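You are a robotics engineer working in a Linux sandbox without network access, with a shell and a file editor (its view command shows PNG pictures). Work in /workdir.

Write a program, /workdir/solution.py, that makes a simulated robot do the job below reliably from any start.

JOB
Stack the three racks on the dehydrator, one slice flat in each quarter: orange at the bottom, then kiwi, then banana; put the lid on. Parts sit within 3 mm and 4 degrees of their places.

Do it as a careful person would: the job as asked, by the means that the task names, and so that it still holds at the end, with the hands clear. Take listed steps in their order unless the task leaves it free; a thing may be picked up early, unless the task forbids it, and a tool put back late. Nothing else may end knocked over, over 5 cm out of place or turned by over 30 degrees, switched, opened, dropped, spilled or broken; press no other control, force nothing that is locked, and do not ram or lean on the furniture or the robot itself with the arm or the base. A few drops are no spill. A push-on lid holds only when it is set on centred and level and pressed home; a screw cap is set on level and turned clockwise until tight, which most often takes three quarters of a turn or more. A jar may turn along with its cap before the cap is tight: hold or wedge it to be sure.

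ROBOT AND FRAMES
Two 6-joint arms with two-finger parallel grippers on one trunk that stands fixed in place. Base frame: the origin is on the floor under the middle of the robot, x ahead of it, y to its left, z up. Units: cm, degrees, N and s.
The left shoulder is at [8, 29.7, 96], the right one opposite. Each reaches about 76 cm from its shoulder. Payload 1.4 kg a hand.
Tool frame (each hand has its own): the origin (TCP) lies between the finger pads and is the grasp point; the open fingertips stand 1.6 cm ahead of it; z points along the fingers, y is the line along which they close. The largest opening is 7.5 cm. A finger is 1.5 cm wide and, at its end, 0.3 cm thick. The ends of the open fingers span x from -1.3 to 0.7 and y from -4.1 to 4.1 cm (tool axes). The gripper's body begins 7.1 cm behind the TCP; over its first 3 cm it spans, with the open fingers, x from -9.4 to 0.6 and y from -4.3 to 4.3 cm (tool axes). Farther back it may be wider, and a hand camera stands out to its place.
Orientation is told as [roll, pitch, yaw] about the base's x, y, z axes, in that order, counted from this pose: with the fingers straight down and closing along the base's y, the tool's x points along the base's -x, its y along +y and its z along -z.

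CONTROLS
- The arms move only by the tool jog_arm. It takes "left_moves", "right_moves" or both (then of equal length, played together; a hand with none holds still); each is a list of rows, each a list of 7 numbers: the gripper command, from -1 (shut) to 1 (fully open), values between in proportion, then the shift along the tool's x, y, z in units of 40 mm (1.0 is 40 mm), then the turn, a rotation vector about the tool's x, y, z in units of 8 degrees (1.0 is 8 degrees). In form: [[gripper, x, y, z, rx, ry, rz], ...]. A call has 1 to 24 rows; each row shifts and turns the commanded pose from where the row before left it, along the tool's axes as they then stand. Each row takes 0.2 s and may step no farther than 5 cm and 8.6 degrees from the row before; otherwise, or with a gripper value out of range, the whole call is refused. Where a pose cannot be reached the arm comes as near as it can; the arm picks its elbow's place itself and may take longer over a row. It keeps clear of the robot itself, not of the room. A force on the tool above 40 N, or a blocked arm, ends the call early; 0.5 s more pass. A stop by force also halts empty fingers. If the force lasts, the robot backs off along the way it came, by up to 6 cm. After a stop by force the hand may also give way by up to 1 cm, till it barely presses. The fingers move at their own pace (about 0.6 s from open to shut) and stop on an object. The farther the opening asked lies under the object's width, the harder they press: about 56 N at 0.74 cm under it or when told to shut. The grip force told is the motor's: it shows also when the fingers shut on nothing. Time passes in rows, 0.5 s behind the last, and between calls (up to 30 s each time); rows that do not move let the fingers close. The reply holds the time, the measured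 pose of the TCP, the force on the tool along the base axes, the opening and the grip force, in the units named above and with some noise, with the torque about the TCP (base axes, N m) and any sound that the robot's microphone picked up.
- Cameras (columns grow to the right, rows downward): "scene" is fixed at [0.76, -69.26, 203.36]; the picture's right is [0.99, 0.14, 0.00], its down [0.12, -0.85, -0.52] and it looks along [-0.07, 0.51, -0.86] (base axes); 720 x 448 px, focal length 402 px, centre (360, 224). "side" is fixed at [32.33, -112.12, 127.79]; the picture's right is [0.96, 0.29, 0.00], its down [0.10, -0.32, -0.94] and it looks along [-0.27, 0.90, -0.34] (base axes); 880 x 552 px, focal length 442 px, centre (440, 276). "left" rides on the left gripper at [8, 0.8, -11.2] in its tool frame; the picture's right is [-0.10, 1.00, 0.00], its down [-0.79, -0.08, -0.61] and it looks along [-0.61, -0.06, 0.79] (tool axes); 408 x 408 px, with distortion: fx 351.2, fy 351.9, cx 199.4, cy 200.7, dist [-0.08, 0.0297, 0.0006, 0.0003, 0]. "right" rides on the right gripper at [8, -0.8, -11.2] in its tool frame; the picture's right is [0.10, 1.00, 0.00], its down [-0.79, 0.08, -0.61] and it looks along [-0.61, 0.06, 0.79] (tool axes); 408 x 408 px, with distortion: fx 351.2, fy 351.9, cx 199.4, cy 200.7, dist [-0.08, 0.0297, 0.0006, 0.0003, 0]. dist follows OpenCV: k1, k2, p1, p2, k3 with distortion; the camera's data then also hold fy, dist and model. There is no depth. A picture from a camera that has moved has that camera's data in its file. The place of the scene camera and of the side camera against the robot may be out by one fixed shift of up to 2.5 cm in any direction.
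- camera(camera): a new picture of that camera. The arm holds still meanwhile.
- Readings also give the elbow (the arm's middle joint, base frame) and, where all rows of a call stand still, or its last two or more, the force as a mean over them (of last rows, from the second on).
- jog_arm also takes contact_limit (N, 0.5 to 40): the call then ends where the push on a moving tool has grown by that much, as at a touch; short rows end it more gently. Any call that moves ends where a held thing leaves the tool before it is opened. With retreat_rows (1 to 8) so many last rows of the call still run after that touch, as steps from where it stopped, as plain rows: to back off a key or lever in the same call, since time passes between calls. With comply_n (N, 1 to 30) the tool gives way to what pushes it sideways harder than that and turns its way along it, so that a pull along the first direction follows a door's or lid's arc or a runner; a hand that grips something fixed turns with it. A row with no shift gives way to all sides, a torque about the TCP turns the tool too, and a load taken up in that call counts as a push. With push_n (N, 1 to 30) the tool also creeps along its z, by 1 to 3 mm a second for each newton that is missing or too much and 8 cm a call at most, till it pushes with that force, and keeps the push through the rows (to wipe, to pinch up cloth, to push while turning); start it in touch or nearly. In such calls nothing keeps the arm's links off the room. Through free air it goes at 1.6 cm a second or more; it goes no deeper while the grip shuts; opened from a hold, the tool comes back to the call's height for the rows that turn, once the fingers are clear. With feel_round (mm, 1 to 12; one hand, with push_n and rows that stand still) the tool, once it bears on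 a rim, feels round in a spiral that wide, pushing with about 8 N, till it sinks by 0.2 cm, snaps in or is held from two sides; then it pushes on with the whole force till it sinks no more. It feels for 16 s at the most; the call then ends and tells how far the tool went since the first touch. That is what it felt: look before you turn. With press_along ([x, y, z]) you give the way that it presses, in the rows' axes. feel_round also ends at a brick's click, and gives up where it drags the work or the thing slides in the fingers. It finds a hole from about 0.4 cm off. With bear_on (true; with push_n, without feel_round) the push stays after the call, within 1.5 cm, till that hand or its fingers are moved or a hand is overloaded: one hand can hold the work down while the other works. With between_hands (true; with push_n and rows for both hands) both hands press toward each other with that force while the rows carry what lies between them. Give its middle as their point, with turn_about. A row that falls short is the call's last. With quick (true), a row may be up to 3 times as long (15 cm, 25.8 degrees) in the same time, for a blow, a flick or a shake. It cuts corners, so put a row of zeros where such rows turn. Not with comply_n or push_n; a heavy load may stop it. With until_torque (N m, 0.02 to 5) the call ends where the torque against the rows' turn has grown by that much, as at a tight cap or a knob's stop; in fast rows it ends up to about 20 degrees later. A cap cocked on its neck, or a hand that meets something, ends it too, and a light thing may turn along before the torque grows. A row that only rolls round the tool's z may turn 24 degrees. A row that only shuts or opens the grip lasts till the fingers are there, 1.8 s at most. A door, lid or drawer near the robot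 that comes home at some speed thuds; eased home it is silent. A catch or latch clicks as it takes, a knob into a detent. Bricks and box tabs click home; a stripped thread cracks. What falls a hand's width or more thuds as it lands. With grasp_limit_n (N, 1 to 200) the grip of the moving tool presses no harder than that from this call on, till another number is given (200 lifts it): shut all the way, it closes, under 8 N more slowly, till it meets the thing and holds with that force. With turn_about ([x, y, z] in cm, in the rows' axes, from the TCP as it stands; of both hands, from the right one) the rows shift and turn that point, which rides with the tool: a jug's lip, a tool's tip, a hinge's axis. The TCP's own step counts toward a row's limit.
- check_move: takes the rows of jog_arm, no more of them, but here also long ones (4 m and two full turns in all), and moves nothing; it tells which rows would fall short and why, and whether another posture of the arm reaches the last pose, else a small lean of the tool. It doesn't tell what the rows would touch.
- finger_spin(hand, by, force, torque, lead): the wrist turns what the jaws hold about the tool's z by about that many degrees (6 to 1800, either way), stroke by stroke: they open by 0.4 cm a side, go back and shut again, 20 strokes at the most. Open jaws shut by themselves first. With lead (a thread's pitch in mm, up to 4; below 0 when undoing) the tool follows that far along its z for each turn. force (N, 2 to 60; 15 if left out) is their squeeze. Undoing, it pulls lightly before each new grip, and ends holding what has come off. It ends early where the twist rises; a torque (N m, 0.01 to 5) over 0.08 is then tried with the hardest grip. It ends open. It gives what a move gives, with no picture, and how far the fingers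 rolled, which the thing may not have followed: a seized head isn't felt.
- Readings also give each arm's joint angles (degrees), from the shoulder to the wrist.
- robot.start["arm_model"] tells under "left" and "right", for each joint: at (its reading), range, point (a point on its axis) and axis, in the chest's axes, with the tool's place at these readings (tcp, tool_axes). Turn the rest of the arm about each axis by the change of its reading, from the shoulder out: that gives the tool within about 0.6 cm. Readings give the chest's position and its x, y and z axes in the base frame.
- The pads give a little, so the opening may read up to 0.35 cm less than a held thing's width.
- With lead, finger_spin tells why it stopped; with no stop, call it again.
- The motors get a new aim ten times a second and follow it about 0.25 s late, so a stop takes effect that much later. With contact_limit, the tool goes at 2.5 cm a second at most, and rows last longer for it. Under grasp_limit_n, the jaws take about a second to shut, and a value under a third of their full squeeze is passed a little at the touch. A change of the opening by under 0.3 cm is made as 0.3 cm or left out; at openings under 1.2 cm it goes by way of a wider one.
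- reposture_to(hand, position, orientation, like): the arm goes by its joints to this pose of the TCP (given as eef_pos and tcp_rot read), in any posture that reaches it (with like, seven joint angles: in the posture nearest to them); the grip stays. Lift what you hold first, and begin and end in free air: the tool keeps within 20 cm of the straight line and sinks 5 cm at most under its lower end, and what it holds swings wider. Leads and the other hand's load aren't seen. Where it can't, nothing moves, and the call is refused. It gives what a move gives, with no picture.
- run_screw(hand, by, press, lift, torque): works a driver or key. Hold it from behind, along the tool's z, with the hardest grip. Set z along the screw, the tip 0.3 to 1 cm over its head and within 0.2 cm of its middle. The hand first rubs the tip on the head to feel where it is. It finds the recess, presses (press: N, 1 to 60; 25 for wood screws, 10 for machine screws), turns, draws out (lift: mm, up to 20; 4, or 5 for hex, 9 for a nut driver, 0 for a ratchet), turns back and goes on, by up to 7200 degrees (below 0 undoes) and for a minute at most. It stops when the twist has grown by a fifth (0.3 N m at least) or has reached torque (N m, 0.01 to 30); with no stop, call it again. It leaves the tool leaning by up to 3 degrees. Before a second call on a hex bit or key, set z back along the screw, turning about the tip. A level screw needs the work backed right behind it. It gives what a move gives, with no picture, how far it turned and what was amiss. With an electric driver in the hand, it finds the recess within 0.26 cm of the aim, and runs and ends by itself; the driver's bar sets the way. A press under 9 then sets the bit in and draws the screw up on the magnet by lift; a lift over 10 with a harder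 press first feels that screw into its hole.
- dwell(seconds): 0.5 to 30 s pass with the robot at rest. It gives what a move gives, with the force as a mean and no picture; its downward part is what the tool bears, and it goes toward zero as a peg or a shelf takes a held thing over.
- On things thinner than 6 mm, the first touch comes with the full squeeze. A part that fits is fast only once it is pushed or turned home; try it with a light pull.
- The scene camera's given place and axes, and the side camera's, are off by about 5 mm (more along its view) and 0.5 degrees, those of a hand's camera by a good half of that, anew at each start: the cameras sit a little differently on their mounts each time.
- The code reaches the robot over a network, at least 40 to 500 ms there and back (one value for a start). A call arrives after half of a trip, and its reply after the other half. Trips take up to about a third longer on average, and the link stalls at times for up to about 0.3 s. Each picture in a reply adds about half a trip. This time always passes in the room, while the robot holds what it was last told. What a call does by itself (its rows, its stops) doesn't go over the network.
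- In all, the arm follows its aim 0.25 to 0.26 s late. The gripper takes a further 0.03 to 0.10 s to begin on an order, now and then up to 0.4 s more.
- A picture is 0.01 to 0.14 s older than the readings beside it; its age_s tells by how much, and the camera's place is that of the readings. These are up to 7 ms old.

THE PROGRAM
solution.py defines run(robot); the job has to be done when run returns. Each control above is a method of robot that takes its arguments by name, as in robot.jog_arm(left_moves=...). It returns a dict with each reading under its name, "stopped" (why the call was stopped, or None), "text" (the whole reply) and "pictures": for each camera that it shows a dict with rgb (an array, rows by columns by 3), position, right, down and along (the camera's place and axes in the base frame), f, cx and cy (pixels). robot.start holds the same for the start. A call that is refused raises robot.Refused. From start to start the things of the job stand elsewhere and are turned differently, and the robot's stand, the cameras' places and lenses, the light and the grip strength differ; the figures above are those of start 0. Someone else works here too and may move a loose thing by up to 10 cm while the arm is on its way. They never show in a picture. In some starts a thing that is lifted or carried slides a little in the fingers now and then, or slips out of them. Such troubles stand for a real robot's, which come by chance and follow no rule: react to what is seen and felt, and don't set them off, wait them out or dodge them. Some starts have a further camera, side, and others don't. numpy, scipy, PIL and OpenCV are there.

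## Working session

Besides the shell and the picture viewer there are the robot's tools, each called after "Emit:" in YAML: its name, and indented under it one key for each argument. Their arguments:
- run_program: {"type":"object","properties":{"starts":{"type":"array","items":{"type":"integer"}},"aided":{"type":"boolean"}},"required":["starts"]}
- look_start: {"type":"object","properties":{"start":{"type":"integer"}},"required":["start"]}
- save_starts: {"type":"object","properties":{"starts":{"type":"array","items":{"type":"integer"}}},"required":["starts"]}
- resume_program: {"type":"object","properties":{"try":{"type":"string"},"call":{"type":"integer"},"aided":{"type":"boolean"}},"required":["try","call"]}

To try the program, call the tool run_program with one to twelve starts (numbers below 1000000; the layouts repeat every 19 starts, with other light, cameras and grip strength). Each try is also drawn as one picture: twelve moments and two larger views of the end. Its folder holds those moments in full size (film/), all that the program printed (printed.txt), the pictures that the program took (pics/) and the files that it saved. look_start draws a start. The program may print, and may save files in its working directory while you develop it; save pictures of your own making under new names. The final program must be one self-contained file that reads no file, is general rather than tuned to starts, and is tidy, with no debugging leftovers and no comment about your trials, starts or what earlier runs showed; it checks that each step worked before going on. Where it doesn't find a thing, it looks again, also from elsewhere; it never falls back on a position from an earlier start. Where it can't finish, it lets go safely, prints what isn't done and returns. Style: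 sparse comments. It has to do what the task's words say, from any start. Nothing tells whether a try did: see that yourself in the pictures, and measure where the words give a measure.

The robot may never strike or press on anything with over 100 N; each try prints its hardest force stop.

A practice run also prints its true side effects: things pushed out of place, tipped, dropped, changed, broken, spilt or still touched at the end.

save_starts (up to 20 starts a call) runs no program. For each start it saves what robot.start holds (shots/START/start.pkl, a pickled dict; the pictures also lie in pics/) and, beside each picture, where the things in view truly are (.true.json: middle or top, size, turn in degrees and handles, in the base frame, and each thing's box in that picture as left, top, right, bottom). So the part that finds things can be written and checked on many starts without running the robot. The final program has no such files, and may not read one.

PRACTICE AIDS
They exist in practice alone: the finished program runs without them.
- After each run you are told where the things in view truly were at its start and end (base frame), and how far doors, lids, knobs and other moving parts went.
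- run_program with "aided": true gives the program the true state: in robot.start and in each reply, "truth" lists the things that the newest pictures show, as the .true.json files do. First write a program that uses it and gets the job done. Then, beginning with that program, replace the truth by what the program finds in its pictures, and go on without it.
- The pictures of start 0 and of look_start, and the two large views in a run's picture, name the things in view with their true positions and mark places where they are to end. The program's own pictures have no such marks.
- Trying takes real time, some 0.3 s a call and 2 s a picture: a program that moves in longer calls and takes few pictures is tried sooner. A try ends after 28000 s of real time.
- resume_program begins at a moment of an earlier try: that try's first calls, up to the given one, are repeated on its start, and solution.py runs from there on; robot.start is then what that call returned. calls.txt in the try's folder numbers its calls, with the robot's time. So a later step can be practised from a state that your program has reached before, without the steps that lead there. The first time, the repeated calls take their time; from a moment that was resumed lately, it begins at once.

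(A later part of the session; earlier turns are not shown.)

```bash
cd /workdir && cat src/job.py
```

```text
# ---------------------------------------------------------------- handling the parts

LAYERS = (Rack, None), (Rack, ORANGE), (Rack, KIWI), (Lid, BANANA)


class Job(Table):
    SEATS = {Base: 0.87, Rack: 3.3}

    def __init__(self, robot):
        super().__init__(robot)
        self.bays, self.filled, self.tolerance = [], set(), dict.fromkeys(FRUITS, 0.18)

    # -- picking up

    def glimpse(self, part, view):
        """Whether a picture shows a part; what it shows is taken in."""
        before = part.sighting
        if isinstance(part.kind, Fruit):
            self.observe(view, part.centre.copy(), 12, keep=part)
        else:
            fit = self.sight(part, view, 11)
            if fit:
                self.update(part, fit)
        return part.sighting is not before

    def revisit(self, part, arm):
        """Looks for a part from farther off, and forgets it if it is not there."""
        for away, turned in ((22, 0), (28, 25), (20, -25)):
            self.face(arm, part.centre, away, turned=turned)
            if self.glimpse(part, arm.look()):
                return True
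        self.forget(part)
        self.hints.append((part.kind, part.centre))
        return False

    def forget(self, part):
        self.calibration.release(part)
        self.loose = [place for place in self.loose if place is not part]

    def approach(self, arm, part, hover, opening):
        """Goes to a pose near a part and makes sure that the part is still where it was."""
        planned, arm.opening = part.frame.copy(), opening
        self.go(arm, hover)
        at_hand = self.glimpse(part, arm.look())
        found = at_hand or self.revisit(part, arm)
        at_hand or note("unseen", part.kind.name)
        (far, angle), soft = distance(planned, part.frame), isinstance(part.kind, Fruit)
        if not found or far > (2.2 if soft else 1.0) or angle > 6:
            if soft and self.tray and not self.over_stack(planned[:3, 3]):
                self.review_tray()
            raise Trouble(f"the {part.kind.name} lies elsewhere")
        if not at_hand or far > 1.0:
            arm.opening = opening
            self.go(arm, part.frame @ inv(planned) @ hover)
            self.glimpse(part, arm.look())

    def close_on(self, arm, kind):
        if not isinstance(kind, Fruit):
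            # Jaws that start to shut from close by meet the part gently.
            arm.grip(kind.width + kind.ease, Arm.UNLIMITED)
            arm.grip(kind.width - kind.bite, kind.squeeze)
            return arm.holds()
        for deeper in (0, 0.12):
            arm.pinch(kind.width + kind.ease - deeper)
            if arm.holds():
                return True
            arm.grip(kind.width + 0.8)
        return False

    def take(self, move):
        arm, part, kind, opening = move.arm, move.part, move.part.kind, opening_for(move.part.kind, move.cramped)
        grasp = grasp_on(kind, np.eye(4), move.yaw, move.lean)
        self.mishaps.append(part.frame @ grasp)
        self.approach(arm, part, backed(part.frame @ grasp, RUN_IN), opening)
        frame = part.likely
        goal = frame @ grasp
        note("seen", kind.name, twist_between(part.frame, part.seen), check(part.seen, kind))
        if self.room(part, move.cramped and self.tray).way_in(arm, part.frame @ grasp, opening) < 0.07 or arm.margin(goal) < 0:
            raise Trouble(f"the hand cannot get at the {kind.name}")
        if self.room(part).clearance(arm, part.frame @ grasp, opening) < 0:
            # Close to the rim of the tray, only the upper edge of a slice can be gripped.
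            goal = shifted(goal, (-0.5 - kind.hold) * UP)
        arm.reach(backed(goal, 1.8), 0.2)
        arm.reach(goal, 0.12, step=0.6)
        note("at grasp", twist_between(arm.tool, goal), "lag", arm.lag, "F", arm.reply[f"{arm.hand}_ft_force"])
        held = inv(arm.tool) @ frame @ pose(turn(move.yaw if isinstance(kind, Fruit) else 0))
        held[1, 3] -= apply(held, kind.hold * UP)[1]
        arm.held = part, held
        if not self.close_on(arm, kind):
            arm.held = None
            arm.grip(max(opening, arm.gap + 0.3))
            arm.move(backed(goal, 4))
            raise Trouble(f"the fingers missed the {kind.name}")
        if not isinstance(kind, Fruit) and part.height == kind.origin and tilt(part.frame) < 3:
            self.bays.append(Place(kind, part.frame))
        self.forget(part)
        if arm.move(shifted(goal, 1.5 * UP), step=0.8) and (not arm.holds() or arm.move(shifted(goal, 1.5 * UP))):
            raise Trouble(f"the {kind.name} could not be lifted")
        if not arm.holds():
            self.measure_load(arm, arm.look())

    # -- putting down

    def measure_load(self, arm, view):
        """Finds how the part now sits in the fingers."""
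        part, held = arm.held
        guess, soft = arm.tool @ held, isinstance(part.kind, Fruit)
        if soft:
            fit = part.kind.measure(view, guess, arm.gap)
        else:
            fit = part.kind.measure(view, guess)
            fit = fit and fit.turned_toward(heading(guess[:3, 0]), part.kind.period)
        off = distance(guess, fit.frame)[0] if fit else math.inf
        note("load", *((fit.share, fit.count, twist_between(guess, fit.frame)) if fit else ("none",)), check(fit.frame if fit else guess, part.kind), arm.reply[f"{arm.hand}_grasp_force"])
        if not (soft and off < 1 or arm.holds()):
            raise Trouble(f"the {part.kind.name} slipped out")
        if off < 2:
            seen = arm.mount @ fit.local
            if soft:
                # A slice's distance from the camera is less sure than its bearing, and it swings level as it is set down.
                ray = seen[:3, 3] - arm.mount[:3, 3]
                ray /= np.linalg.norm(ray)
                seen = shifted(seen, -0.5 * ray * np.clip((seen - held)[:3, 3] @ ray, -0.3, 0.3))
                seen = pose(held[:3, :3], seen[:3, 3] + (held - seen)[:3, 2] * 0.4 * (distance(seen, held)[1] > 5))
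            arm.held = part, seen

    def put_yaw(self, arm, target):
        room, held = self.room(), inv(arm.held[1])
        yaws = range(0, 360, 5 if isinstance(target.kind, Fruit) else 90)
        worth, yaw = max((merit(room, arm, target.frame @ pose(turn(yaw)) @ held, target.opening, target.hover), yaw) for yaw in yaws)
        if not np.isfinite(worth):
            raise Trouble(f"the {target.kind.name} cannot be put down as it is held")
        return pose(turn(yaw))

    def put(self, arm, target):
        spin = self.put_yaw(arm, target)
        (self.lay if isinstance(target.kind, Fruit) else self.seat)(arm, target, spin)
        part, held = arm.held
        part.height, part.sighting, part.in_rack, part.fixes = target.place().height, None, None, 0
        part.put(arm.tool @ held)
        if isinstance(part.kind, Fruit):
            part.put(pose(None, target.centre))
            part.in_rack = target.local[:3, 3] if target.exact else None
        self.loose.append(part)
        arm.held = None
        arm.grip(target.opening)
        arm.move(shifted(arm.tool, (target.hover + 0.5) * UP), step=1.5, rest=1)

    def lay(self, arm, target, spin):
        part, frame = arm.held[0], target.frame
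        hover = shifted(frame @ spin @ inv(arm.held[1]), target.hover * UP)
        # The hand keeps on in one direction, so that the play of its joints is the same for the picture and the laying.
        bearing = heading(target.centre - arm.kin.foot)
        lead = turn(bearing) @ [-0.6, math.copysign(0.8, wrap(heading(part.centre - arm.kin.foot) - bearing)), 0]
        self.go(arm, shifted(hover, (2.5 * lead + UP) * target.exact))
        arm.move(shifted(hover, lead * target.exact), step=0.6, rest=1)
        view = arm.look()
        self.measure_load(arm, view)
        view.hide_slice(part.kind, arm.tool @ arm.held[1])
        before = target.centre
        if self.observe(view, before, 10) and target.exact:
            frame = levelled(self.top.seen @ target.local)
        note("rack", frame is not target.frame and twist_between(target.frame, frame))
        if apart(before, target.centre) > 1 or not Planner(self).is_free(target, part, 0):
            raise Trouble(f"the place for the {part.kind.name} has changed")
        goal = frame @ spin @ inv(arm.held[1])
        arm.reach(shifted(goal, (target.hover - 0.5) * UP), 0.3, step=0.6)
        arm.reach(shifted(goal, 0.7 * UP), 0.15)
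        arm.reach(shifted(goal, 0.15 * UP), 0.1, step=0.4)
        for _ in range(2 if target.exact else 0):
            miss = self.sight_over(arm, target)
            if not 0.08 < np.linalg.norm(miss) < 0.7:
                break
            goal = shifted(goal, (arm.tool - goal)[:3, 3] * [1, 1, 0] - miss)
            arm.reach(shifted(goal, 0.15 * UP), 0.06)
        note("at put", twist_between(arm.tool, goal), "F", arm.reply[f"{arm.hand}_ft_force"], told_near(arm.tool @ arm.held[1], target.kind))

    def sight_over(self, arm, target):
        """How far a held slice is to the side of its place, if one picture shows both."""
        view = arm.look()
        self.measure_load(arm, view)
        held = arm.tool @ arm.held[1]
        view.hide_slice(target.kind, held)
        rack = self.sight(self.top, view, 0)
        note("low", rack and rack.count, rack and (held - rack.frame @ target.local)[:3, 3] * 10)
        return (held - rack.frame @ target.local)[:3, 3] * [1, 1, 0] if rack else np.zeros(3)

    def seat(self, arm, target, spin):
        self.go(arm, shifted(target.frame @ spin @ inv(arm.held[1]), target.hover * UP))
        self.measure_load(arm, arm.look())
        goal = target.frame @ spin @ inv(arm.held[1])
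        arm.reach(shifted(goal, 1.3 * UP), 0.12)
        for limit in (6, 12, 18):
            if not arm.move(shifted(goal, 0.2 * UP), step=0.25, rest=1, contact_limit=limit):
                break
        if target.exact and arm.tool[2, 3] < goal[2, 3] + 0.45:
            arm.reach(shifted(goal, 0.2 * UP), 0.08)
        note("lower", twist_between(goal, arm.tool), arm.tool[2, 3] - goal[2, 3], "F", arm.reply[f"{arm.hand}_ft_force"])
        arm.move(shifted(goal, -(0.1 if target.exact else 0.4) * UP), step=0.2, rest=1, contact_limit=6)
        note("lower", twist_between(goal, arm.tool), arm.tool[2, 3] - goal[2, 3], "F", arm.reply[f"{arm.hand}_ft_force"])
        self.measure_load(arm, arm.look())
        if target.exact and not self.sits(arm.tool @ arm.held[1], target.frame):
            raise Trouble(f"the {target.kind.name} did not go down")
        if target.exact and self.top.kind is Base:
            self.draw_base(arm)

    def draw_base(self, arm):
        """Slides the dehydrator closer, by the rack just set on it, no farther than its far quarters call for."""
        base = self.top
        for _ in range(3):
            shifts = [self.inward(point, 59.7, 0, 12) for point in apply(base.frame, Rack.quarters)]
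            wanted = max(shifts, key=np.linalg.norm)
            ways = [turn(heading(sum(shifts)) + aside)[:, 0] for aside in range(-45, 46, 5)]
            shift = max((way * Planner(self).free_run(base, way, np.linalg.norm(wanted) + 0.2) for way in ways),
                        key=lambda shift: shift @ sum(shifts))
            if np.linalg.norm(shift) < 0.9:
                return
            note("PULL base", shift, base.centre, told_near(base.frame, Base))
            start = arm.tool
            arm.haul(shift)
            self.calibration.release(base)
            base.sighting, base.frame = None, shifted(base.frame, (arm.tool - start)[:3, 3] * [1, 1, 0])
            self.measure_load(arm, arm.look())
            note("drawn", base.centre, told_near(base.frame, Base))

    def carry(self, move):
        note("MOVE", move.part.kind.name, move.arm.hand, move.merit, "lean", move.lean, move.part.centre, "to", move.target.centre, "cramped" * move.cramped, move.target.exact)
        self.take(move)
        self.put(move.arm, move.target)
        self.mishaps.pop()

    def recover(self):
        """Frees the hands after a step that failed."""
        for arm in self.arms:
            if arm.held and arm.holds():
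                part = arm.held[0]
                try:
                    arm.move(shifted(arm.tool, 2 * UP))
                    self.put(arm, Target(part.kind, part, np.eye(4), exact=False))
                except Trouble:
                    if arm.holds():
                        arm.move(pose(arm.tool[:3, :3], [*arm.tool[:2, 3], self.height + 1.5]), step=0.5, contact_limit=8)
            if arm.held:
                note("lost", arm.held[0].kind.name, arm.tool[:3, 3])
                self.lose(arm)
            for _ in range(3):
                if self.room().clearance(arm, arm.tool) < 2:
                    arm.rise(2.5)

    def lose(self, arm):
        """Notes where a part may have fallen; a large one counts as lying right below until it has been looked for."""
        part, frame = arm.held[0], levelled(arm.tool @ arm.held[1])
        self.hints += [(part.kind, point) for point in np.linspace(part.centre, frame[:3, 3], 4)]
        arm.held = None
        arm.grip(arm.gap + 1.5)
        if not isinstance(part.kind, Fruit):
            while self.room().distances(apply(frame, shell(part.kind)) + 0.8 * UP).min() > 1:
                frame = shifted(frame, -0.2 * UP)
            self.loose.append(Place(part.kind, frame))

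    def persist(self, step):
        """Repeats a step until it says that its work is done."""
        failures = 0
        for _ in range(45):
            try:
                if step():
                    return
                failures = 0
            except Trouble as trouble:
                note("TROUBLE", trouble)
                self.recover()
                failures += 1
                if failures == 9:
                    raise
        raise Trouble("too many tries failed")

    def account_for(self, kind, count, least):
        """Looks where parts were lost while some of a kind are missing, and everywhere if too few are left."""
        for part in self.all(kind):
            if not part.sighting and not isinstance(kind, Fruit):
                self.revisit(part, self.nearer_arm(part.centre))
        points = {tuple(np.round(point[:2] / 8)): point for lost, point in self.hints if lost is kind}
        self.hints = [hint for hint in self.hints if hint[0] is not kind]
        for (away, turned), point in itertools.product(((26, 0), (32, 30), (26, -30)), reversed(points.values())):
            if len(self.all(kind)) < count:
                point = np.array([*point[:2], self.top.centre[2] if self.over_stack(point) else self.height + 1])
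                arm = self.nearer_arm(point)
                self.face(arm, point, away, turned=turned)
                if isinstance(kind, Fruit):
                    self.observe(arm.look(), point, 18)
                else:
                    self.find_fallen(kind, arm.look(), point)
        self.search(kind, least)
        if len(self.all(kind)) < least:
            raise Trouble(f"no {kind.name} was found")

    # -- the racks and the lid

    def draw_closer(self, pull):
        arm, part, planned = pull.arm, pull.part, pull.part.centre.copy()
        note("PULL", part.kind.name, part.centre, (pull.end - pull.start)[:3, 3], tilt(pose(pull.start[:3, :3] @ FINGERS_DOWN)))
        self.mishaps.append(pull.start)
        self.approach(arm, part, shifted(backed(pull.start, 3), 3 * UP), CLAW)
        start, end = (shifted(tool, part.likely[:3, 3] - planned) for tool in (pull.start, pull.end))
        way = (end - start)[:3, 3] * [1, 1, 0] / apart(start[:3, 3], end[:3, 3])
        if part.kind is not Lid:
            arm.reach(shifted(start, 2.2 * UP), 0.3)
            arm.reach(start, 0.2)
            arm.move(end, step=0.8, rest=1, contact_limit=20)
        else:
            press = pose(rot([0, math.radians(4), 0]), [1.9, 0, 0.3])
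            arm.reach(shifted(start, 0.5 * UP), 0.2)
            arm.move(start, start @ press, end @ press, step=0.5, rest=1)
        note("pulled", arm.tool[:3, 3] - start[:3, 3], arm.reply[f"{arm.hand}_ft_force"])
        self.calibration.release(part)
        part.sighting, part.frame = None, shifted(part.frame, (arm.tool - start)[:3, 3] * [0.9, 0.9, 0])
        free = shifted(arm.tool, -0.6 * way * (part.kind is not Lid))
        arm.move(free, shifted(free, 3.5 * UP), step=1.5)
        if self.revisit(part, arm) and apart(planned, part.centre) > 1:
            self.mishaps.pop()
        note("drawn", part.centre - planned)

    def inward(self, point, easy, least, most):
        """The shift that brings a point within `easy` of the nearer arm."""
        foot = self.nearer_arm(point).kin.foot
        return turn(heading(foot - point))[:, 0] * np.clip(apart(foot, point) - easy, least, most)

    def sits(self, frame, seat):
        """Whether a part in this pose has sunk into its seat all round."""
        rim = apply(inv(seat) @ frame, circle(HALF, 0, 4))
        note("sits", rim.mean(axis=0), rim[:, 2], told_near(frame, Rack), told_near(self.stack[0].frame, Base))
        return rim[:, 2].max() < 0.45 and np.linalg.norm(rim.mean(axis=0)) < 0.7

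    def toward_axis(self):
        """A small shift from the middle of the top rack that keeps the stack plumb over the dehydrator."""
        lowest = next((place for place in self.stack if place.sighting), self.top)
        offset = apply(inv(self.top.frame), lowest.centre) * [1, 1, 0]
        return np.clip(offset, -0.1, 0.1) * (np.linalg.norm(offset) < 0.6)

    def add(self, kind, fruit):
        """One step toward the next rack or the lid, over a rack that is full of a fruit. True once it sits."""
        count = 4 - len(self.stack) if kind is Rack else 1
        self.account_for(kind, count, 0)
        if not any(self.over_stack(part.centre, 14) for part in self.all(kind)):
            if not fruit:
                self.check_top()
            elif not self.fill(fruit):
                return False
        self.account_for(kind, count, 1)
        rise = self.SEATS[self.top.kind] + kind.origin - Rack.origin
        seat, planner = Target(kind, self.top, pose(None, rise * UP + self.toward_axis())), Planner(self)
        parts = sorted(self.all(kind), key=lambda part: apart(self.left.kin.foot, part.centre))
        for part in parts:
            if self.over_stack(part.centre, 14):
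                part.height = seat.place().height
                if not self.revisit(part, self.left):
                    return False
                if self.sits(part.seen, self.top.seen @ seat.local):
                    self.loose = [place for place in self.loose if not self.over_stack(place.centre)]
                    self.stack.append(part)
                    return True
                parts = [part]
                break
        stops = [Target(kind, bay, pose(None, UP * (kind.origin - bay.height)), exact=False) for bay in self.bays]
        if self.tray and kind is Lid:
            play = np.maximum(Tray.half - HALF - 2, 0)
            stops += [Target(kind, self.tray, pose(None, [*share * play, kind.origin + Tray.floor]), exact=False) for share in (-1, 0, 1)]
        if self.over_stack(parts[0].centre, 14):
            move = planner.relay(parts[0], stops, [seat]) or planner.move(parts[0], seat)
        else:
            move = best(planner.move(part, seat) for part in parts)
            if not move and kind is Lid:
                move = planner.relay(parts[0], stops, [seat])
        if move:
            self.carry(move)
            if move.target is not seat:
                self.revisit(move.part, self.nearer_arm(move.part.centre))
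            return False
        pull = best(planner.pull(part, self.inward(part.centre, 56 if kind is Rack else 62, 5.5, 17.5)) for part in parts)
        if not pull:
            raise Trouble(f"the {kind.name} is out of reach")
        self.draw_closer(pull)
        return False

    # -- the slices

    def stops(self, fruit, support, spots, spacing):
        """Those spots on a support that are free and lie best for both arms, as places to hand a slice over."""
        points = apply(support.frame, spots)

        def distances(point):
            return np.linalg.norm((points - point)[:, :2], axis=1)

        cost = sum(np.maximum(distances(arm.kin.foot) - easy, 0) ** 2 for arm, easy in ((self.left, 45), (self.right, 56)))
        cost[self.room(support).elbow_room(points - fruit.origin * UP) < fruit.radius + spacing / 2] = math.inf
        stops = []
        while len(stops) < 6 and np.isfinite(cost).any():
            stops.append(Target(fruit, support, pose(None, spots[cost.argmin()]), exact=False))
            cost[distances(stops[-1].centre) < spacing] = math.inf
        return stops

    def tray_stops(self, fruit):
        spans = [np.linspace(-half, half, round(4 * half)) for half in Tray.half - fruit.radius - 1.4]
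        spots = np.array([[x, y, Tray.floor + fruit.origin] for x in spans[0] for y in spans[1]])
        return self.stops(fruit, self.tray, spots, 2) if self.tray else []

    def table_stops(self, fruit):
        """The table is sure to lie between the things that have stood on it."""
        feet = [apply(place.frame, shell(place.kind)) for place in (self.top, self.tray, *self.bays) if place]
        hull = cv2.convexHull(np.vstack(feet)[:, :2].astype(np.float32))
        spots = [[x, y, fruit.origin] for x in range(15, 70) for y in range(-35, 36)
                 if cv2.pointPolygonTest(hull, (x, y), True) > fruit.radius]
        return self.stops(fruit, Place(Tray, pose(None, self.height * UP)), np.array(spots), 3)

    def fill(self, fruit):
        """One step toward a full top rack. True once each quarter has its slice, flat in its middle."""
        middles = Rack.quarters + fruit.origin * UP + self.toward_axis() / 2
        quarters = [Target(fruit, self.top, pose(None, middle)) for middle in middles]

        def laid(within):
            return {quarter: part for quarter in quarters for part in self.all(fruit)
                    if np.linalg.norm(part.centre - quarter.centre) < within and tilt(part.seen) < 6}

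        def anew(part, quarter):
            """A slice that is laid again tends to err as before, so it is aimed a little the other way."""
            miss = apply(inv(quarter.frame), part.centre) * [1, 1, 0]
            return Target(fruit, self.top, shifted(quarter.local, -0.35 * miss * (np.linalg.norm(miss) < 0.35)))

        done = laid(1.0)
        if len(done) == 4:
            self.check_top()
            note("FINAL", *[(part.centre - quarter.centre)[:2] * 10 for quarter, part in laid(1.0).items()])
            done = laid(self.tolerance[fruit])
            if len(done) == 4:
                self.filled.add(fruit)
                self.tolerance[fruit] = max(self.tolerance[fruit], 0.25)
                return True
            self.tolerance[fruit] = min(self.tolerance[fruit] + 0.015, 0.3)
        self.filled.discard(fruit)
        self.account_for(fruit, 4, len(done) + 1)
        planner = Planner(self)
        empty = [quarter for quarter in quarters if quarter not in done]
        parts = [part for part in self.all(fruit) if part not in done.values()]
        strays = [part for part in parts if self.over_stack(part.centre)]
        if strays:
            move = best(planner.move(part, anew(part, quarter)) for part in strays for quarter in empty)
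        else:
            moves = [[planner.move(part, quarter) for quarter in empty] for part in parts]
            scores = np.array([[move.merit if move else -5 for move in row] for row in moves]).reshape(len(parts), len(empty))
            move = best(moves[i][j] for i, j in zip(*optimize.linear_sum_assignment(-scores)))
        for enough, find_stops, planner in ((3, self.tray_stops, planner), (2.4, self.table_stops, planner),
                                            (-5, self.tray_stops, Planner(self, cramped=True))):
            if not move or move.merit < enough and not strays:
                stops = find_stops(fruit)
                move = best([move, *(planner.relay(part, stops, empty) for part in strays or parts)])
        if not move:
            for part in parts:
                self.revisit(part, self.nearer_arm(part.centre))
            raise Trouble(f"no {fruit.name} slice can be brought to its quarter")
        self.carry(move)
        if not self.glimpse(move.part, move.arm.look()):
            note("unseen after put")
            self.revisit(move.part, move.arm)
        note("laid", (move.part.centre - move.target.centre) * 10, "true", true_offset(move.part.frame, fruit), move.part.fixes)
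        return False

    # -- the whole job

    def do(self):
        self.persist(self.survey)
        for kind, fruit in LAYERS:
            self.persist(functools.partial(self.add, kind, fruit))

    def undone(self):
        for kind, fruit in LAYERS[max(len(self.stack) - 1, 0):]:
            if fruit and fruit not in self.filled:
                yield f"the {fruit.name} slices"
            yield f"the {kind.name} over the {fruit.name if fruit else Base.name}"

    def withdraw(self):
        for arm in self.arms:
            self.park(arm)
        return True


def run(robot):
    job = Job(robot)
    try:
        job.do()
    except Trouble as trouble:
        print(f"Stopped because {trouble}. Not done: {', '.join(job.undone())}.")
    try:
        job.persist(job.withdraw)
    except Trouble as trouble:
        print(f"The arms are not parked because {trouble}.")
```

```bash
cd /workdir && cat src/plan.py src/table.py
```

```text
# ---------------------------------------------------------------- choosing how to hold a part

LEANS = np.arange(0, 58, 4)
YAWS = np.arange(0, 360, 10)
CLAW = 1.3

Move = collections.namedtuple("Move", "merit arm part target yaw lean cramped")
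Pull = collections.namedtuple("Pull", "merit arm part start end")


def grasp_on(kind, frame, yaw, lean):
    return frame @ grasp_pose(kind.hold * UP, yaw, lean)


def opening_for(kind, cramped):
    return kind.width + (0.6 if cramped else kind.spare)


def merit(room, arm, tool, gap, rise, runs_in=False):
    """How well a hand can work at a pose and rise from it; minus infinity where it cannot."""
    aside = abs(wrap(heading(tool[:3, 1]) - 90 - heading(tool[:3, 3] - arm.kin.foot)))
    if aside > 75 or arm.kin.margin(tool) < -3:
        return -math.inf
    margin = min(arm.margin(tool), arm.margin(shifted(tool, rise * UP)))
    clear = (room.way_in if runs_in else room.clearance)(arm, tool, gap) if margin > 0.3 else 0
    return 0.25 * min(margin, 4) + 3 * min(clear, 1.0) - aside / 100 if clear > 0.15 else -math.inf


def best(moves):
    return max((move for move in moves if move), key=lambda move: move.merit, default=None)


class Target:
    """Where a part is to go, told from the thing that will bear it."""

    def __init__(self, kind, support, local, exact=True):
        self.kind, self.support, self.local, self.exact = kind, support, local, exact
        self.hover = Rack.top + 1.2 if isinstance(kind, Fruit) else 2.4
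        self.opening = opening_for(kind, isinstance(kind, Fruit))

    @property
    def frame(self):
        return self.support.frame @ self.local

    @property
    def centre(self):
        return self.frame[:3, 3]

    def place(self):
        return Place(self.kind, self.frame, self.support.height + self.local[2, 3])


class Planner:
    """Rates the ways to take parts to targets while nothing moves, as if the parts that are `gone` had left."""

    def __init__(self, table, *gone, cramped=False):
        self.table, self.room, self.cramped = table, functools.partial(table.room, *gone), cramped
        self.merits = functools.lru_cache(maxsize=None)(self.merits)

    def merits(self, arm, where, without):
        """For each lean and yaw, how well a part can be taken from its place or put down at a target."""
        cramped = self.cramped and isinstance(where, Place)
        if isinstance(where, Target):
            gap, rise, face = where.opening, where.hover, UP
        else:
            gap, rise, face = opening_for(where.kind, cramped), 1.5, where.seen[:3, 2]
        tools = [grasp_on(where.kind, where.frame, yaw, lean) for lean in LEANS for yaw in YAWS]
        room, whole = self.room(without, cramped and self.table.tray), self.room(without)
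        worths = np.array([merit(room, arm, tool, gap, rise, isinstance(where, Place)) for tool in tools])
        for k in np.flatnonzero(np.isfinite(worths)):
            worths[k] += (cramped and 6 * min(whole.clearance(arm, tools[k], gap), 0.5)) - self.qualms(tools[k], face)
        return worths.reshape(len(LEANS), -1)

    def qualms(self, tool, face):
        """What speaks against a grasp that closes askew to a tipped face, or is like one that has failed."""
        return (10 * max(abs(tool[:3, 1] @ face) - 0.04, 0)
                + sum(2 * max(1 - np.dot(distance(tool, failed), (1 / 4, 1 / 50)), 0) for failed in self.table.mishaps))

    def is_free(self, target, part, margin=0.2):
        points = apply(target.frame, shell(part.kind) + UP * (0.3 if isinstance(part.kind, Fruit) else 1.0))
        return self.room(part).distances(points).min() > margin

    def move(self, part, target):
        """The best grasp, by either hand, that serves both to pick a part up and to put it down."""
        round_part, moves = isinstance(part.kind, Fruit), []
        fold = 1 if round_part else len(YAWS) // 4
        cost = abs(LEANS - 12) / 30 + (np.where(LEANS > 42, math.inf, np.maximum(LEANS - 28, 0) / 10) if target.exact else 0)
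        for arm in self.table.arms if self.is_free(target, part) else ():
            picks = self.merits(arm, part, part if round_part else None)
            if np.isfinite(picks).any():
                puts = self.merits(arm, target, part if apart(part.centre, target.centre) < 25 - 15 * round_part else None)
                puts = np.tile(puts.reshape(len(LEANS), -1, fold).max(axis=1), len(YAWS) // fold)
                total = picks + puts - cost[:, None]
                row, column = np.unravel_index(total.argmax(), total.shape)
                moves.append(Move(total[row, column], arm, part, target, YAWS[column], LEANS[row], self.cramped))
        return best(move for move in moves if np.isfinite(move.merit))

    def relay(self, part, stops, targets):
        """The first leg of the best way to any of the targets by way of a stop."""
        moves, then = [], Planner(self.table, part)
        for stop in stops:
            first, rested = self.move(part, stop), stop.place()
            second = first and best(then.move(rested, target) for target in targets)
            moves.append(second and first._replace(merit=min(first.merit + 2, second.merit) - 1))
        return best(moves)

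    def free_run(self, part, way, most, margin=0.3):
        """How far a part can slide that way."""
        room, underside = self.room(part), apply(part.frame, shell(part.kind)) + 0.9 * UP
        free = [room.elbow_room(underside + length * way).min() > margin for length in np.arange(0.5, most + 0.1, 0.5)]
        return np.cumprod(free).sum() / 2

    @staticmethod
    def hooks(arm, part, way):
        """Where fingertips can draw a part along: worth, point, lean and the idle travel."""
        if part.kind is Rack:
            wall = 8.6 / np.abs(way @ part.frame[:3, :2]).max()
            for lean, inside, depth in itertools.product((28, 36, 44, 50, 55), (1.4, 2, 2.6, 3.2, 3.8), (1.2, 2.0)):
                idle = inside - (depth - 0.3) * math.tan(math.radians(lean))
                yield depth - lean / 30 - idle, part.centre + (wall - inside) * way + (Rack.top - depth) * UP, lean, idle
        else:
            # Past some 44 degrees of lean the pads no longer touch the lid, only the smooth fingers do.
            for lean, inside in itertools.product((28, 33, 37, 40, 43, 47, 51), (0.8, 1.3, 2)):
                points = apply(part.frame, square_marks(HALF - inside, 0, 1, span=7, count=7)[:, :3])
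                yield inside - (lean / 38) ** 6, min(points, key=lambda point: apart(point, arm.kin.foot)), lean, 0.8

    def pull(self, part, wanted):
        """The best way to draw a part closer by about that shift, the lid by its top, a rack by its near wall."""
        arm, pulls = self.table.nearer_arm(part.centre), []
        room, others = self.room(), self.room(part)
        for aside, margin in itertools.product(range(-40, 41, 10), (0.3, 1.8)):
            way = turn(heading(wanted) + aside)[:, 0]
            length = self.free_run(part, way, np.linalg.norm(wanted), margin)
            for worth, point, lean, idle in self.hooks(arm, part, way) if length >= 1 else ():
                yaw, gain = heading(point - arm.kin.foot), length * math.cos(math.radians(aside))
                start = grasp_pose(point, yaw, lean)
                end = grasp_pose(point + (length + idle) * way, yaw, max(lean - 1.5 * gain, 28) if part.kind is Lid else lean)
                worth += margin + gain / 2 + min(merit(room, arm, start, CLAW, 2), merit(others, arm, end, CLAW, 0))
                pulls.append(Pull(worth - self.qualms(start, UP), arm, part, start, end))
        return best(pull for pull in pulls if np.isfinite(pull.merit))


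# ---------------------------------------------------------------- knowing where things are

class Table:
    """What the robot knows about the table, and the looking that keeps it up to date."""

    USUAL_HEIGHTS = (74, 78, 70, 82, 66)
    NEAR, FAR = np.array([29, 25, 0]), np.array([47, 23, 17])

    def __init__(self, robot):
        self.left, self.right = self.arms = [Arm(robot, hand) for hand in ("left", "right")]
        self.calibration = Calibration(self.arms, float(self.USUAL_HEIGHTS[0]))
        self.stack, self.loose, self.hints, self.mishaps, self.tray = [], [], [], [], None
        self.shots = {arm: [(robot.start["pictures"][arm.hand], arm.read, arm.gap)] for arm in self.arms}
        self.given_mounts = {arm: arm.mount for arm in self.arms}
        for arm in self.arms:
            self.find_mount(arm)

    @property
    def height(self):
        return self.calibration.table

    @property
    def top(self):
        return self.stack[-1]

    def all(self, kind):
        return [place for place in self.loose if place.kind is kind]

    def slices(self):
        return [place for place in self.loose if isinstance(place.kind, Fruit)]

    def room(self, *without):
        places = self.stack[-1:] + self.loose + [self.tray]
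        return Room([place for place in places if place and place not in without], self.height)

    def over_stack(self, point, half=HALF):
        return np.abs(apply(inv(self.top.frame), point)[:2]).max() < half

    def find_mount(self, arm):
        mount, share = find_mount([shot[0] for shot in self.shots[arm]], self.given_mounts[arm], Arm.OPEN)
        note("mount", arm.hand, share, mount[:3, 3] - self.given_mounts[arm][:3, 3])
        if share > 0.4:
            arm.mount = mount

    # -- moving about

    def station(self, arm, swivel, out, up, lean):
        return pose(turn(swivel), arm.kin.foot * [1, 1, 0]) @ tool_pose((out, 0, self.height + up), 0, lean)

    def park(self, arm):
        goal = self.station(arm, 50 if arm is self.left else -50, 27, 25, 0)
        if distance(arm.tool, goal)[0] > 4:
            self.travel(arm, self.room().route(arm, goal))

    def travel(self, arm, path):
        """Follows a route, feeling its way where it passes close to things."""
        room, arm.lag = self.room(), np.zeros(6)
        grip = {} if arm.held else {"grasp_limit_n": Arm.UNLIMITED}
        for tight, stretch in itertools.groupby(path, lambda tool: room.clearance(arm, tool) < 1.5):
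            if arm.move(*stretch, step=3.3, rest=1, **grip, **({"contact_limit": 20} if tight else {})):
                raise Trouble(f"the {arm.hand} arm was stopped on its way")
        arm.aim = between(arm.aim, arm.read, 0.3)

    def go(self, arm, goal):
        path = self.room().route(arm, goal)
        self.park(self.right if arm is self.left else self.left)
        self.travel(arm, path)

    def face(self, arm, point, away, **how):
        """Brings a hand's camera to look at a point."""
        room, arm.opening = self.room(), Arm.OPEN
        for tool in itertools.islice(room.viewpoints(arm, point, away, **how), 6):
            try:
                path = room.route(arm, tool)
            except Trouble:
                continue
            self.park(self.right if arm is self.left else self.left)
            return self.travel(arm, path)
        raise Trouble(f"the {arm.hand} camera finds no view")

    def nearer_arm(self, point):
        return min(self.arms, key=lambda arm: apart(arm.kin.foot, point))

    # -- measuring the square parts

    def sight(self, place, view, within=3.0):
        """Measures a part near where it is thought to be."""
        def guesses():
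            yield place.seen
            for _, frame in spot(place.kind, view, place.centre, within)[:4]:
                yield frame

        view = copy.copy(view)
        for other in self.slices():
            if apart(other.centre, place.centre) < 13 and other.centre[2] > place.centre[2]:
                view.hide_slice(other.kind, other.seen)
        others = [other for other in self.all(place.kind) + self.stack if other is not place and other.kind is place.kind]
        for guess in guesses():
            fit = place.kind.measure(view, guess)
            if (fit and abs(fit.frame[2, 3] - place.centre[2]) < (7 if place.kind is Base else 2.5)
                    and all(np.linalg.norm((other.centre - fit.frame[:3, 3]) / [5, 5, 1.6]) > 1 for other in others)):
                return fit.turned_toward(place.yaw, 90)
        return None

    def learn(self, place, fit):
        place.sighting = fit.view.arm, fit.view.read, fit.local
        self.calibration.add(place, fit)
        self.arrange_slices()

    def update(self, place, fit):
        """Takes in a sighting of a part that may lie on something else."""
        if tilt(fit.frame) < 3 and -0.8 < fit.frame[2, 3] - self.height - place.height < 0.5:
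            return self.learn(place, fit)
        self.calibration.release(place)
        place.sighting, place.frame = (fit.view.arm, fit.view.read, fit.local), fit.frame
        note("askew", place.kind.name, fit.frame[:3, 3], tilt(fit.frame))

    def find_fallen(self, kind, view, point):
        """Looks round a point for a part that lies on the table or on anything else."""
        for height in (0, 2, 4.5, self.top.height + self.top.kind.top):
            place = Place(kind, pose(None, [*point[:2], self.height + height + kind.origin]))
            fit = self.sight(place, view, 15)
            if fit:
                self.loose.append(place)
                return self.update(place, fit)

    def observe(self, view, centre, half, keep=None):
        """Updates the slices round a point and what they lie on. Gives the fit of the top of the stack, if any."""
        fit = self.over_stack(centre) and self.sight(self.top, view, 11)
        if fit:
            self.learn(self.top, fit)
        else:
            self.trace_tray(view)
        self.notice_slices(view, centre, half, keep=keep, rack=fit)
        return fit

    def check_top(self):
        """Measures the top of the stack, from elsewhere too until it and each slice in it have shown."""
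        before, fit = {place: place.fixes for place in self.slices()}, None
        for away, turned, slant in ((24, 0, 0), (30, 25, 10), (20, -25, 15), (26, -10, -10)):
            self.face(self.left, self.top.centre, away, turned=turned, slant=slant)
            fit = self.observe(self.left.look(), self.top.centre, HALF + 2) or fit
            unseen = [place for place in self.slices() if self.over_stack(place.centre) and place.fixes <= before.get(place, 0)]
            if fit and not unseen:
                return
        if not fit:
            raise Trouble(f"the {self.top.kind.name} on top cannot be seen")
        note("forget unseen", *(place.centre for place in unseen))
        self.loose = [place for place in self.loose if place not in unseen]

    # -- the first survey

    def sweep(self, arm, swivels, ring):
        arm.opening = Arm.OPEN
        for swivel in swivels:
            self.go(arm, self.station(arm, swivel, *ring))
            self.shots[arm].append(arm.shoot())
            yield arm.view(*self.shots[arm][-1])

    def spread(self, view, height):
        """The middle of the patch of table that a picture shows."""
        return np.array([*(view.frame[:3, 3] + 30 * view.frame[:3, 2])[:2], self.height + height])

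    def find_base(self):
        views = itertools.chain((arm.view(*self.shots[arm][0]) for arm in self.arms),
                                self.sweep(self.left, (-25, 0, 25, 50, -50), (33, 25, 8)),
                                self.sweep(self.right, (25, 0, -25), (33, 25, 8)))
        for view in views:
            for height in self.USUAL_HEIGHTS:
                centre = self.spread(view, Base.origin + height - self.height)
                for _, guess in spot(Base, view, centre, 28, least=0.45)[:2]:
                    fit = Base.measure(view, guess)
                    if fit and tilt(fit.frame) < 12:
                        self.calibration.table = fit.frame[2, 3] - Base.origin
                        self.stack = [Place(Base, fit.frame)]
                        return self.learn(self.stack[0], fit)
        raise Trouble("the dehydrator was not found")

    def calibrate(self, arm, count):
        base, good = self.stack[0], 0
        for away, turned, slant in ((27, 0, 0), (22, 35, 10), (30, -35, 20), (20, 0, 25), (32, 15, 0), (25, -15, 30)):
            self.face(arm, base.centre, away, turned=turned, slant=slant)
            self.shots[arm].append(arm.shoot())
            fit = self.sight(base, arm.view(*self.shots[arm][-1]), 11)
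            note("base", arm.hand, *((fit.share, fit.count, twist_between(base.frame, fit.frame)) if fit else ()))
            if fit:
                good += 1
                arm.cast = arm.cast * Base.cast(fit) ** (count / 4 / good)
                self.learn(base, fit)
            if good == count:
                break
        if not good:
            raise Trouble(f"the {arm.hand} camera cannot measure the dehydrator")
        self.find_mount(arm)
        self.calibration.solve()

    def is_free(self, point):
        """Whether a square part could stand there, within reach and clear of the known ones."""
        squares = [place for place in self.stack[-1:] + self.loose if not isinstance(place.kind, Fruit)]
        return (apart(self.nearer_arm(point).kin.foot, point) < 88
                and all(apart(place.centre, point) > 16 for place in squares))

    def gather(self, kind, views):
        """Finds parts of a kind in wide views. Gives the points that these leave in doubt, the likeliest first."""
        fits, doubtful = [], []
        for view in views:
            for score, guess in spot(kind, view, self.spread(view, kind.origin + 0.1), 30, least=0.33)[:4]:
                fit = self.is_free(guess[:3, 3]) and kind.measure(view, guess)
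                if fit and tilt(fit.frame) < 6 and abs(fit.frame[2, 3] - guess[2, 3]) < 2.5:
                    fits.append(fit)
                else:
                    doubtful.append((score, guess[:3, 3]))
        for fit in sorted(fits, key=lambda fit: -fit.count * fit.share):
            if self.is_free(fit.frame[:3, 3]):
                note("found", kind.name, fit.share, fit.count, fit.frame[:3, 3], tilt(fit.frame))
                self.loose.append(Place(kind, fit.frame))
                self.learn(self.loose[-1], fit)
        return [point for _, point in sorted(doubtful, key=lambda entry: -entry[0])]

    def collect(self, kind, count, views):
        """Gathers parts from wide views, and looks straight at doubtful points while some are missing."""
        tried = []
        for point in self.gather(kind, views):
            if len(self.all(kind)) < count and len(tried) < 5 and self.is_free(point) and all(apart(point, t) > 6 for t in tried):
                tried.append(point)
                arm = self.nearer_arm(point)
                share = np.clip((apart(arm.kin.foot, point) - 38) / 25, 0, 1.25)
                note("doubt", kind.name, point)
                self.gather(kind, self.sweep(arm, [heading(point - arm.kin.foot)], self.NEAR + share * (self.FAR - self.NEAR)))

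    def scan(self, arm, shift=0):
        swivels = (np.arange(-25, 80, 25) if arm is self.left else np.arange(25, -30, -25)) + shift
        return [*self.sweep(arm, swivels, self.FAR), *self.sweep(arm, swivels[::-1], self.NEAR)]

    def search(self, kind, count):
        """Sweeps the table again, from other places than before, until enough parts of a kind are known."""
        for arm, shift in ((self.left, 12), (self.right, -12), (self.left, -30), (self.right, 20)):
            if len(self.all(kind)) >= count:
                return
            views = self.scan(arm, shift)
            if isinstance(kind, Fruit):
                for view in views:
                    self.notice_slices(view, self.spread(view, 0), 26, forget=False)
            else:
                self.collect(kind, count, views)

    def survey(self):
        self.find_base()
        for arm, count in zip(itertools.cycle(self.arms), (4, 4, 1, 2, 2, 2, 2)):
            if not self.calibration.ties_arms(self.top):
                self.calibrate(arm, count)
        self.collect(Rack, 3, self.scan(self.left))
        self.collect(Lid, 1, self.scan(self.right) + [self.left.view(*shot) for shot in self.shots[self.left]])
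        views = [arm.view(*shot) for arm in self.arms for shot in self.shots[arm]]
        self.find_tray(views)
        for view in views:
            self.notice_slices(view, self.spread(view, 0), 26, forget=False)
        return True

    # -- the tray and the slices

    def find_tray(self, views):
        frame = spot_tray(views, np.array([*self.top.centre[:2], self.height]), 60)
        if frame is not None:
            self.tray = Place(Tray, frame)
            for view in views:
                self.trace_tray(view)
            note("tray", self.tray.centre, self.tray.yaw, twist_between(frame, self.tray.frame))

    def trace_tray(self, view):
        if self.tray:
            self.tray.frame[2, 3] = self.height
            fit = Tray.measure(view, self.tray.frame)
            if fit:
                self.tray.put(fit.frame)

    def review_tray(self):
        """Finds the tray and what lies on it anew."""
        former, views = self.tray, []
        for point in apply(former.frame, [[x, 0, 1] for x in (-13, 13, 0)]):
            arm = self.nearer_arm(former.centre)
            self.face(arm, point, 32)
            views.append(arm.look())
        self.find_tray(views)
        if apart(former.centre, self.tray.centre) > 1:
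            carried = [place for place in self.slices() if (abs(apply(inv(former.frame), place.centre)) < [*Tray.half, 4]).all()]
            self.loose = [place for place in self.loose if place not in carried]
        for view in views:
            self.notice_slices(view, self.tray.centre, 22)

    def arrange_slices(self):
        for place in self.slices():
            if place.in_rack is None:
                place.frame[:3, 3] = *place.seen[:2, 3], self.height + place.height
            else:
                place.frame[:3, 3] = apply(self.top.frame, place.in_rack)

    def slices_in(self, fruit, view, centre, half):
        """Measures the slices of a fruit on the table, the tray and the top rack. Gives their fits and heights."""
        eye, room, guesses, found = view.frame[:3, 3], Room([self.top], self.height), [], []
        in_rack = self.top.kind is Rack and self.over_stack(centre, HALF + half)
        for floor in (Tray.floor, self.top.height) if in_rack else (Tray.floor,):
            for _, guess in spot_slices(fruit, view, np.array([*centre[:2], self.height + floor + fruit.origin]), half):
                around = view.colours(apply(guess, circle(fruit.radius + 1.0, -fruit.origin)))
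                bare = floor == Tray.floor and Tray.colour(around / 255).sum() < 0.25 * len(around)
                if self.over_stack(guess[:3, 3]) == (floor > Tray.floor):
                    guesses.append(shifted(guess, -UP * floor * bare))
        for guess in guesses + [place.frame.copy() for place in self.all(fruit) if view.shows(place.centre[None])]:
            point, away = guess[:3, 3], np.linalg.norm(guess[:3, 3] - eye)
            if away > 48 or room.hides(eye, point) or any(apart(point, other) < 1.4 * fruit.radius for other in found):
                continue
            fit = fruit.measure(view, guess)
            rise = fit.frame[2, 3] - point[2] if fit else math.inf
            if abs(rise) < 2.5:
                found.append(fit.frame[:3, 3])
                propped = away < 30 and rise > (0 if tilt(fit.frame) > 6 else 0.035 * away)
                yield fit, point[2] - self.height + rise * propped

    def must_show(self, place, view):
        """Whether a slice could not be missed in a picture."""
        eye, radius = view.frame[:3, 3], place.kind.radius
        away = np.linalg.norm(eye - place.centre)
        return (away < min(40, 2.1 * (eye[2] - place.centre[2])) and view.shows(apply(place.frame, circle(radius + 0.5, 0)))
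                and not Room([self.top], self.height).hides(eye, place.centre, 0.6 * radius))

    def notice_slices(self, view, centre, half, forget=True, keep=None, rack=None):
        """Updates the loose slices from a picture; `rack` is the fit of the top rack in it."""
        for fruit in FRUITS:
            missed = [place for place in self.all(fruit) if forget and place is not keep
                      and abs(place.centre - centre)[:2].max() < half - 1 and self.must_show(place, view)]
            for fit, height in self.slices_in(fruit, view, centre, half):
                point = np.array([*fit.frame[:2, 3], self.height + height])
                twins = [place for place in self.all(fruit) if np.linalg.norm(place.centre - point) < 1.4 * fruit.radius]
                place = twins[0] if twins else Place(fruit, pose(None, point))
                if not twins:
                    self.loose.append(place)
                if forget or not place.sighting or np.linalg.norm(fit.eye) < np.linalg.norm(place.sighting[2][:3, 3]):
                    place.sighting, place.height = (view.arm, view.read, fit.local), height
                if rack and self.over_stack(point):
                    place.fix(on_ray(rack.eye, (inv(rack.local) @ fit.local)[:3, 3], height - self.top.height + 0.025))
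                elif not twins or apart(point, place.centre) > 0.6:
                    place.in_rack = None
                missed = [other for other in missed if other is not place]
            for place in missed:
                note("forget", fruit.name, place.centre)
            self.hints += [(fruit, place.centre) for place in missed]
            self.loose = [place for place in self.loose if place not in missed]
        self.arrange_slices()
```

```bash
cd /workdir && cat mk.sh final.py src/exp21.py; ls runs/032_start2 runs/032_start2/film; cat sh.py; for s in 0 14 1; do echo == $s; tail -25 runs/032_start$s/notes.txt | cut -c1-200 | head -8; done
```

```text
#!/bin/bash
cd /workdir; ./build.sh kin see models parts find arm room table plan job dbg "$@"
import re,ast
src=''.join(open('src/%s.py'%n).read() for n in 'kin see models parts find arm room table plan job'.split())
src=src.replace('            for place in missed:\n                note("forget", fruit.name, place.centre)\n','')
lines=[l for l in src.split('\n') if not re.match(r'\s*(note\(|at_hand or note\(|fit\.lead = )',l)]
out='\n'.join(lines); ast.parse(out)
assert not re.search(r'\bnote\(|told_near|true_offset|\bcheck\(|truth|\.lead\b|\bopen\(',out)
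open('solution.py','w').write(out); print(len(lines),'lines; longest',max(map(len,lines)))

_travel = Job.travel; DONE_AT = set()
def travel(self, arm, path):
    if arm.held and not isinstance(arm.held[0].kind, Fruit) and len(self.stack) not in DONE_AT and apart((path[-1] @ arm.held[1])[:3, 3], self.top.centre) < 1:
        DONE_AT.add(len(self.stack))
        rng = np.random.default_rng(int(abs(LOG[0][2]['left_eef_pos'][0] * 100 + LOG[0][2]['right_eef_pos'][1] * 1000)) + len(self.stack))
        last = int(abs(LOG[0][2]['left_eef_pos'][0] * 100)) % 5 + 1
        d = rng.uniform(1, 7.5) if len(self.stack) < last else rng.uniform(9, 17)
        fine = [(k, between(a, b, s)) for k, (a, b) in enumerate(zip([arm.tool] + path, path)) for s in np.linspace(0, 1, 10)]
        k, at = next((k, t) for k, t in fine if apart((t @ arm.held[1])[:3, 3], self.top.centre) < d)
        _travel(self, arm, path[:k] + [at])
        arm.grip(arm.gap + 0.5); arm.send([arm.aim] * 5)
        note('TROUBLE INJECT %.1f' % d, apply(inv(self.top.frame), (at @ arm.held[1])[:3, 3]))
        raise Trouble('injected')
    return _travel(self, arm, path)
Job.travel = travel
def fill(self, fruit):
    self.check_top(); return True
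Job.fill = fill
runs/032_start2:
calls.txt
ck0.pkl
ck103.pkl
ck107.pkl
ck124.pkl
ck154.pkl
ck158.pkl
ck173.pkl
ck196.pkl
ck216.pkl
ck220.pkl
ck247.pkl
ck264.pkl
ck287.pkl
ck301.pkl
ck314.pkl
ck329.pkl
ck346.pkl
ck360.pkl
ck375.pkl
ck60.pkl
ck76.pkl
ck99.pkl
film
film.png
log.pkl
meas.pkl
notes.txt
p0.png
p1.png
p10.png
p11.png
p12.png
p13.png
p14.png
p15.png
p16.png
p17.png
p18.png
p19.png
p2.png
p20.png
p21.png
p22.png
p23.png
p24.png
p25.png
p26.png
p27.png
p28.png
p29.png
p3.png
p30.png
p31.png
p32.png
p33.png
p34.png
p35.png
p36.png
p37.png
p38.png
p39.png
p4.png
p40.png
p41.png
p42.png
p43.png
p44.png
p45.png
p46.png
p47.png
p48.png
p49.png
p5.png
p50.png
p51.png
p52.png
p53.png
p54.png
p55.png
p56.png
p57.png
p58.png
p59.png
p6.png
p60.png
p61.png
p62.png
p63.png
p64.png
p65.png
p66.png
p67.png
p68.png
p69.png
p7.png
p70.png
p71.png
p72.png
p73.png
p74.png
p75.png
p76.png
p77.png
p78.png
p79.png
p8.png
p80.png
p81.png
p82.png
p83.png
p84.png
p85.png
p86.png
p87.png
p88.png
p9.png
pics
printed.txt
solution.py

runs/032_start2/film:
00_0s.png
01_28s.png
02_52s.png
03_76s.png
04_105s.png
05_167s.png
06_229s.png
07_283s.png
08_358s.png
09_453s.png
10_563s.png
11_683s.png
from off import *
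import sys
run=(int(sys.argv[1]),int(sys.argv[2])); R=Run(run); ims=[]
for pic in map(int,sys.argv[3:]):
    im=cv2.resize(R.pic(pic)['rgb'],None,fx=1.25,fy=1.25,interpolation=cv2.INTER_CUBIC); info=[]
    for kind in KINDS.values():
        for m in R.of(pic,kind.name):
            v=R.view(m); F=m['fit'][0] if m['fit'] else m['guess']; L=inv(v.frame)@F; eye=inv(L)[:3,3]; col=(0,255,0) if m['fit'] else (255,0,0)
            pts=np.vstack([circle(1.3,2.65),square_marks(8.1,.6,1)[:,:3]]) if kind is Rack else kind.marks(eye) if kind is Lid else kind.marks(eye,kind.width)
            draw(v,L,pts,col,im,z=1.25); info.append(kind.name[0]+(':%.2f/%d'%m['fit'][1:3] if m['fit'] else ':-'))
    print(pic,*info); cv2.putText(im,str(pic),(5,20),0,.6,(255,0,0),2); ims.append(im[:380])
save('g',grid(ims,3))
== 0
[256 462 p69] pulled [-2.46  1.69 -0.01] [1.3, -0.7, 4.7]
[259 469 p70] drawn [-2.27  1.16  0.07]
[259 469 p70] ck
[262 477 p71] PULL lid [73.34  3.4  75.19] [-2.55  1.01  0.01] 33.00
[266 489 p72] pulled [-1.68  0.86 -0.02] [4.3, -1.0, 5.4]
[270 498 p73] drawn [-1.52  0.6   0.03]
[270 498 p73] ck
[273 505 p74] TROUBLE the lid is out of reach
== 14
[335 572 p81] pulled [-2.51 -2.46 -0.02] [3.4, 1.4, 5.9]
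[338 576 p82] drawn [-2.24 -2.43 -0.07]
[338 576 p82] ck
[341 586 p83] PULL lid [ 67.44 -28.32  75.37] [-2.47 -2.19  0.  ] 28.00
[347 606 p84] pulled [-1.69 -1.63 -0.06] [3.0, 1.3, 7.4]
[350 609 p85] drawn [-1.26 -0.92  0.01]
[350 609 p85] ck
[353 620 p86] TROUBLE the lid is out of reach
== 1
[247 499 p69] pulled [-1.7  -2.22 -0.02] [2.9, 3.3, 7.4]
[250 502 p70] drawn [-1.15 -2.06 -0.02]
[250 502 p70] ck
[254 514 p71] PULL lid [ 68.27 -20.38  75.61] [-1.58 -0.87  0.  ] 28.00
[259 531 p72] pulled [-0.81 -0.52 -0.04] [4.1, 1.6, 5.3]
[262 534 p73] drawn [-0.57 -0.14 -0.06]
[262 534 p73] ck
[266 545 p74] TROUBLE the lid is out of reach
```

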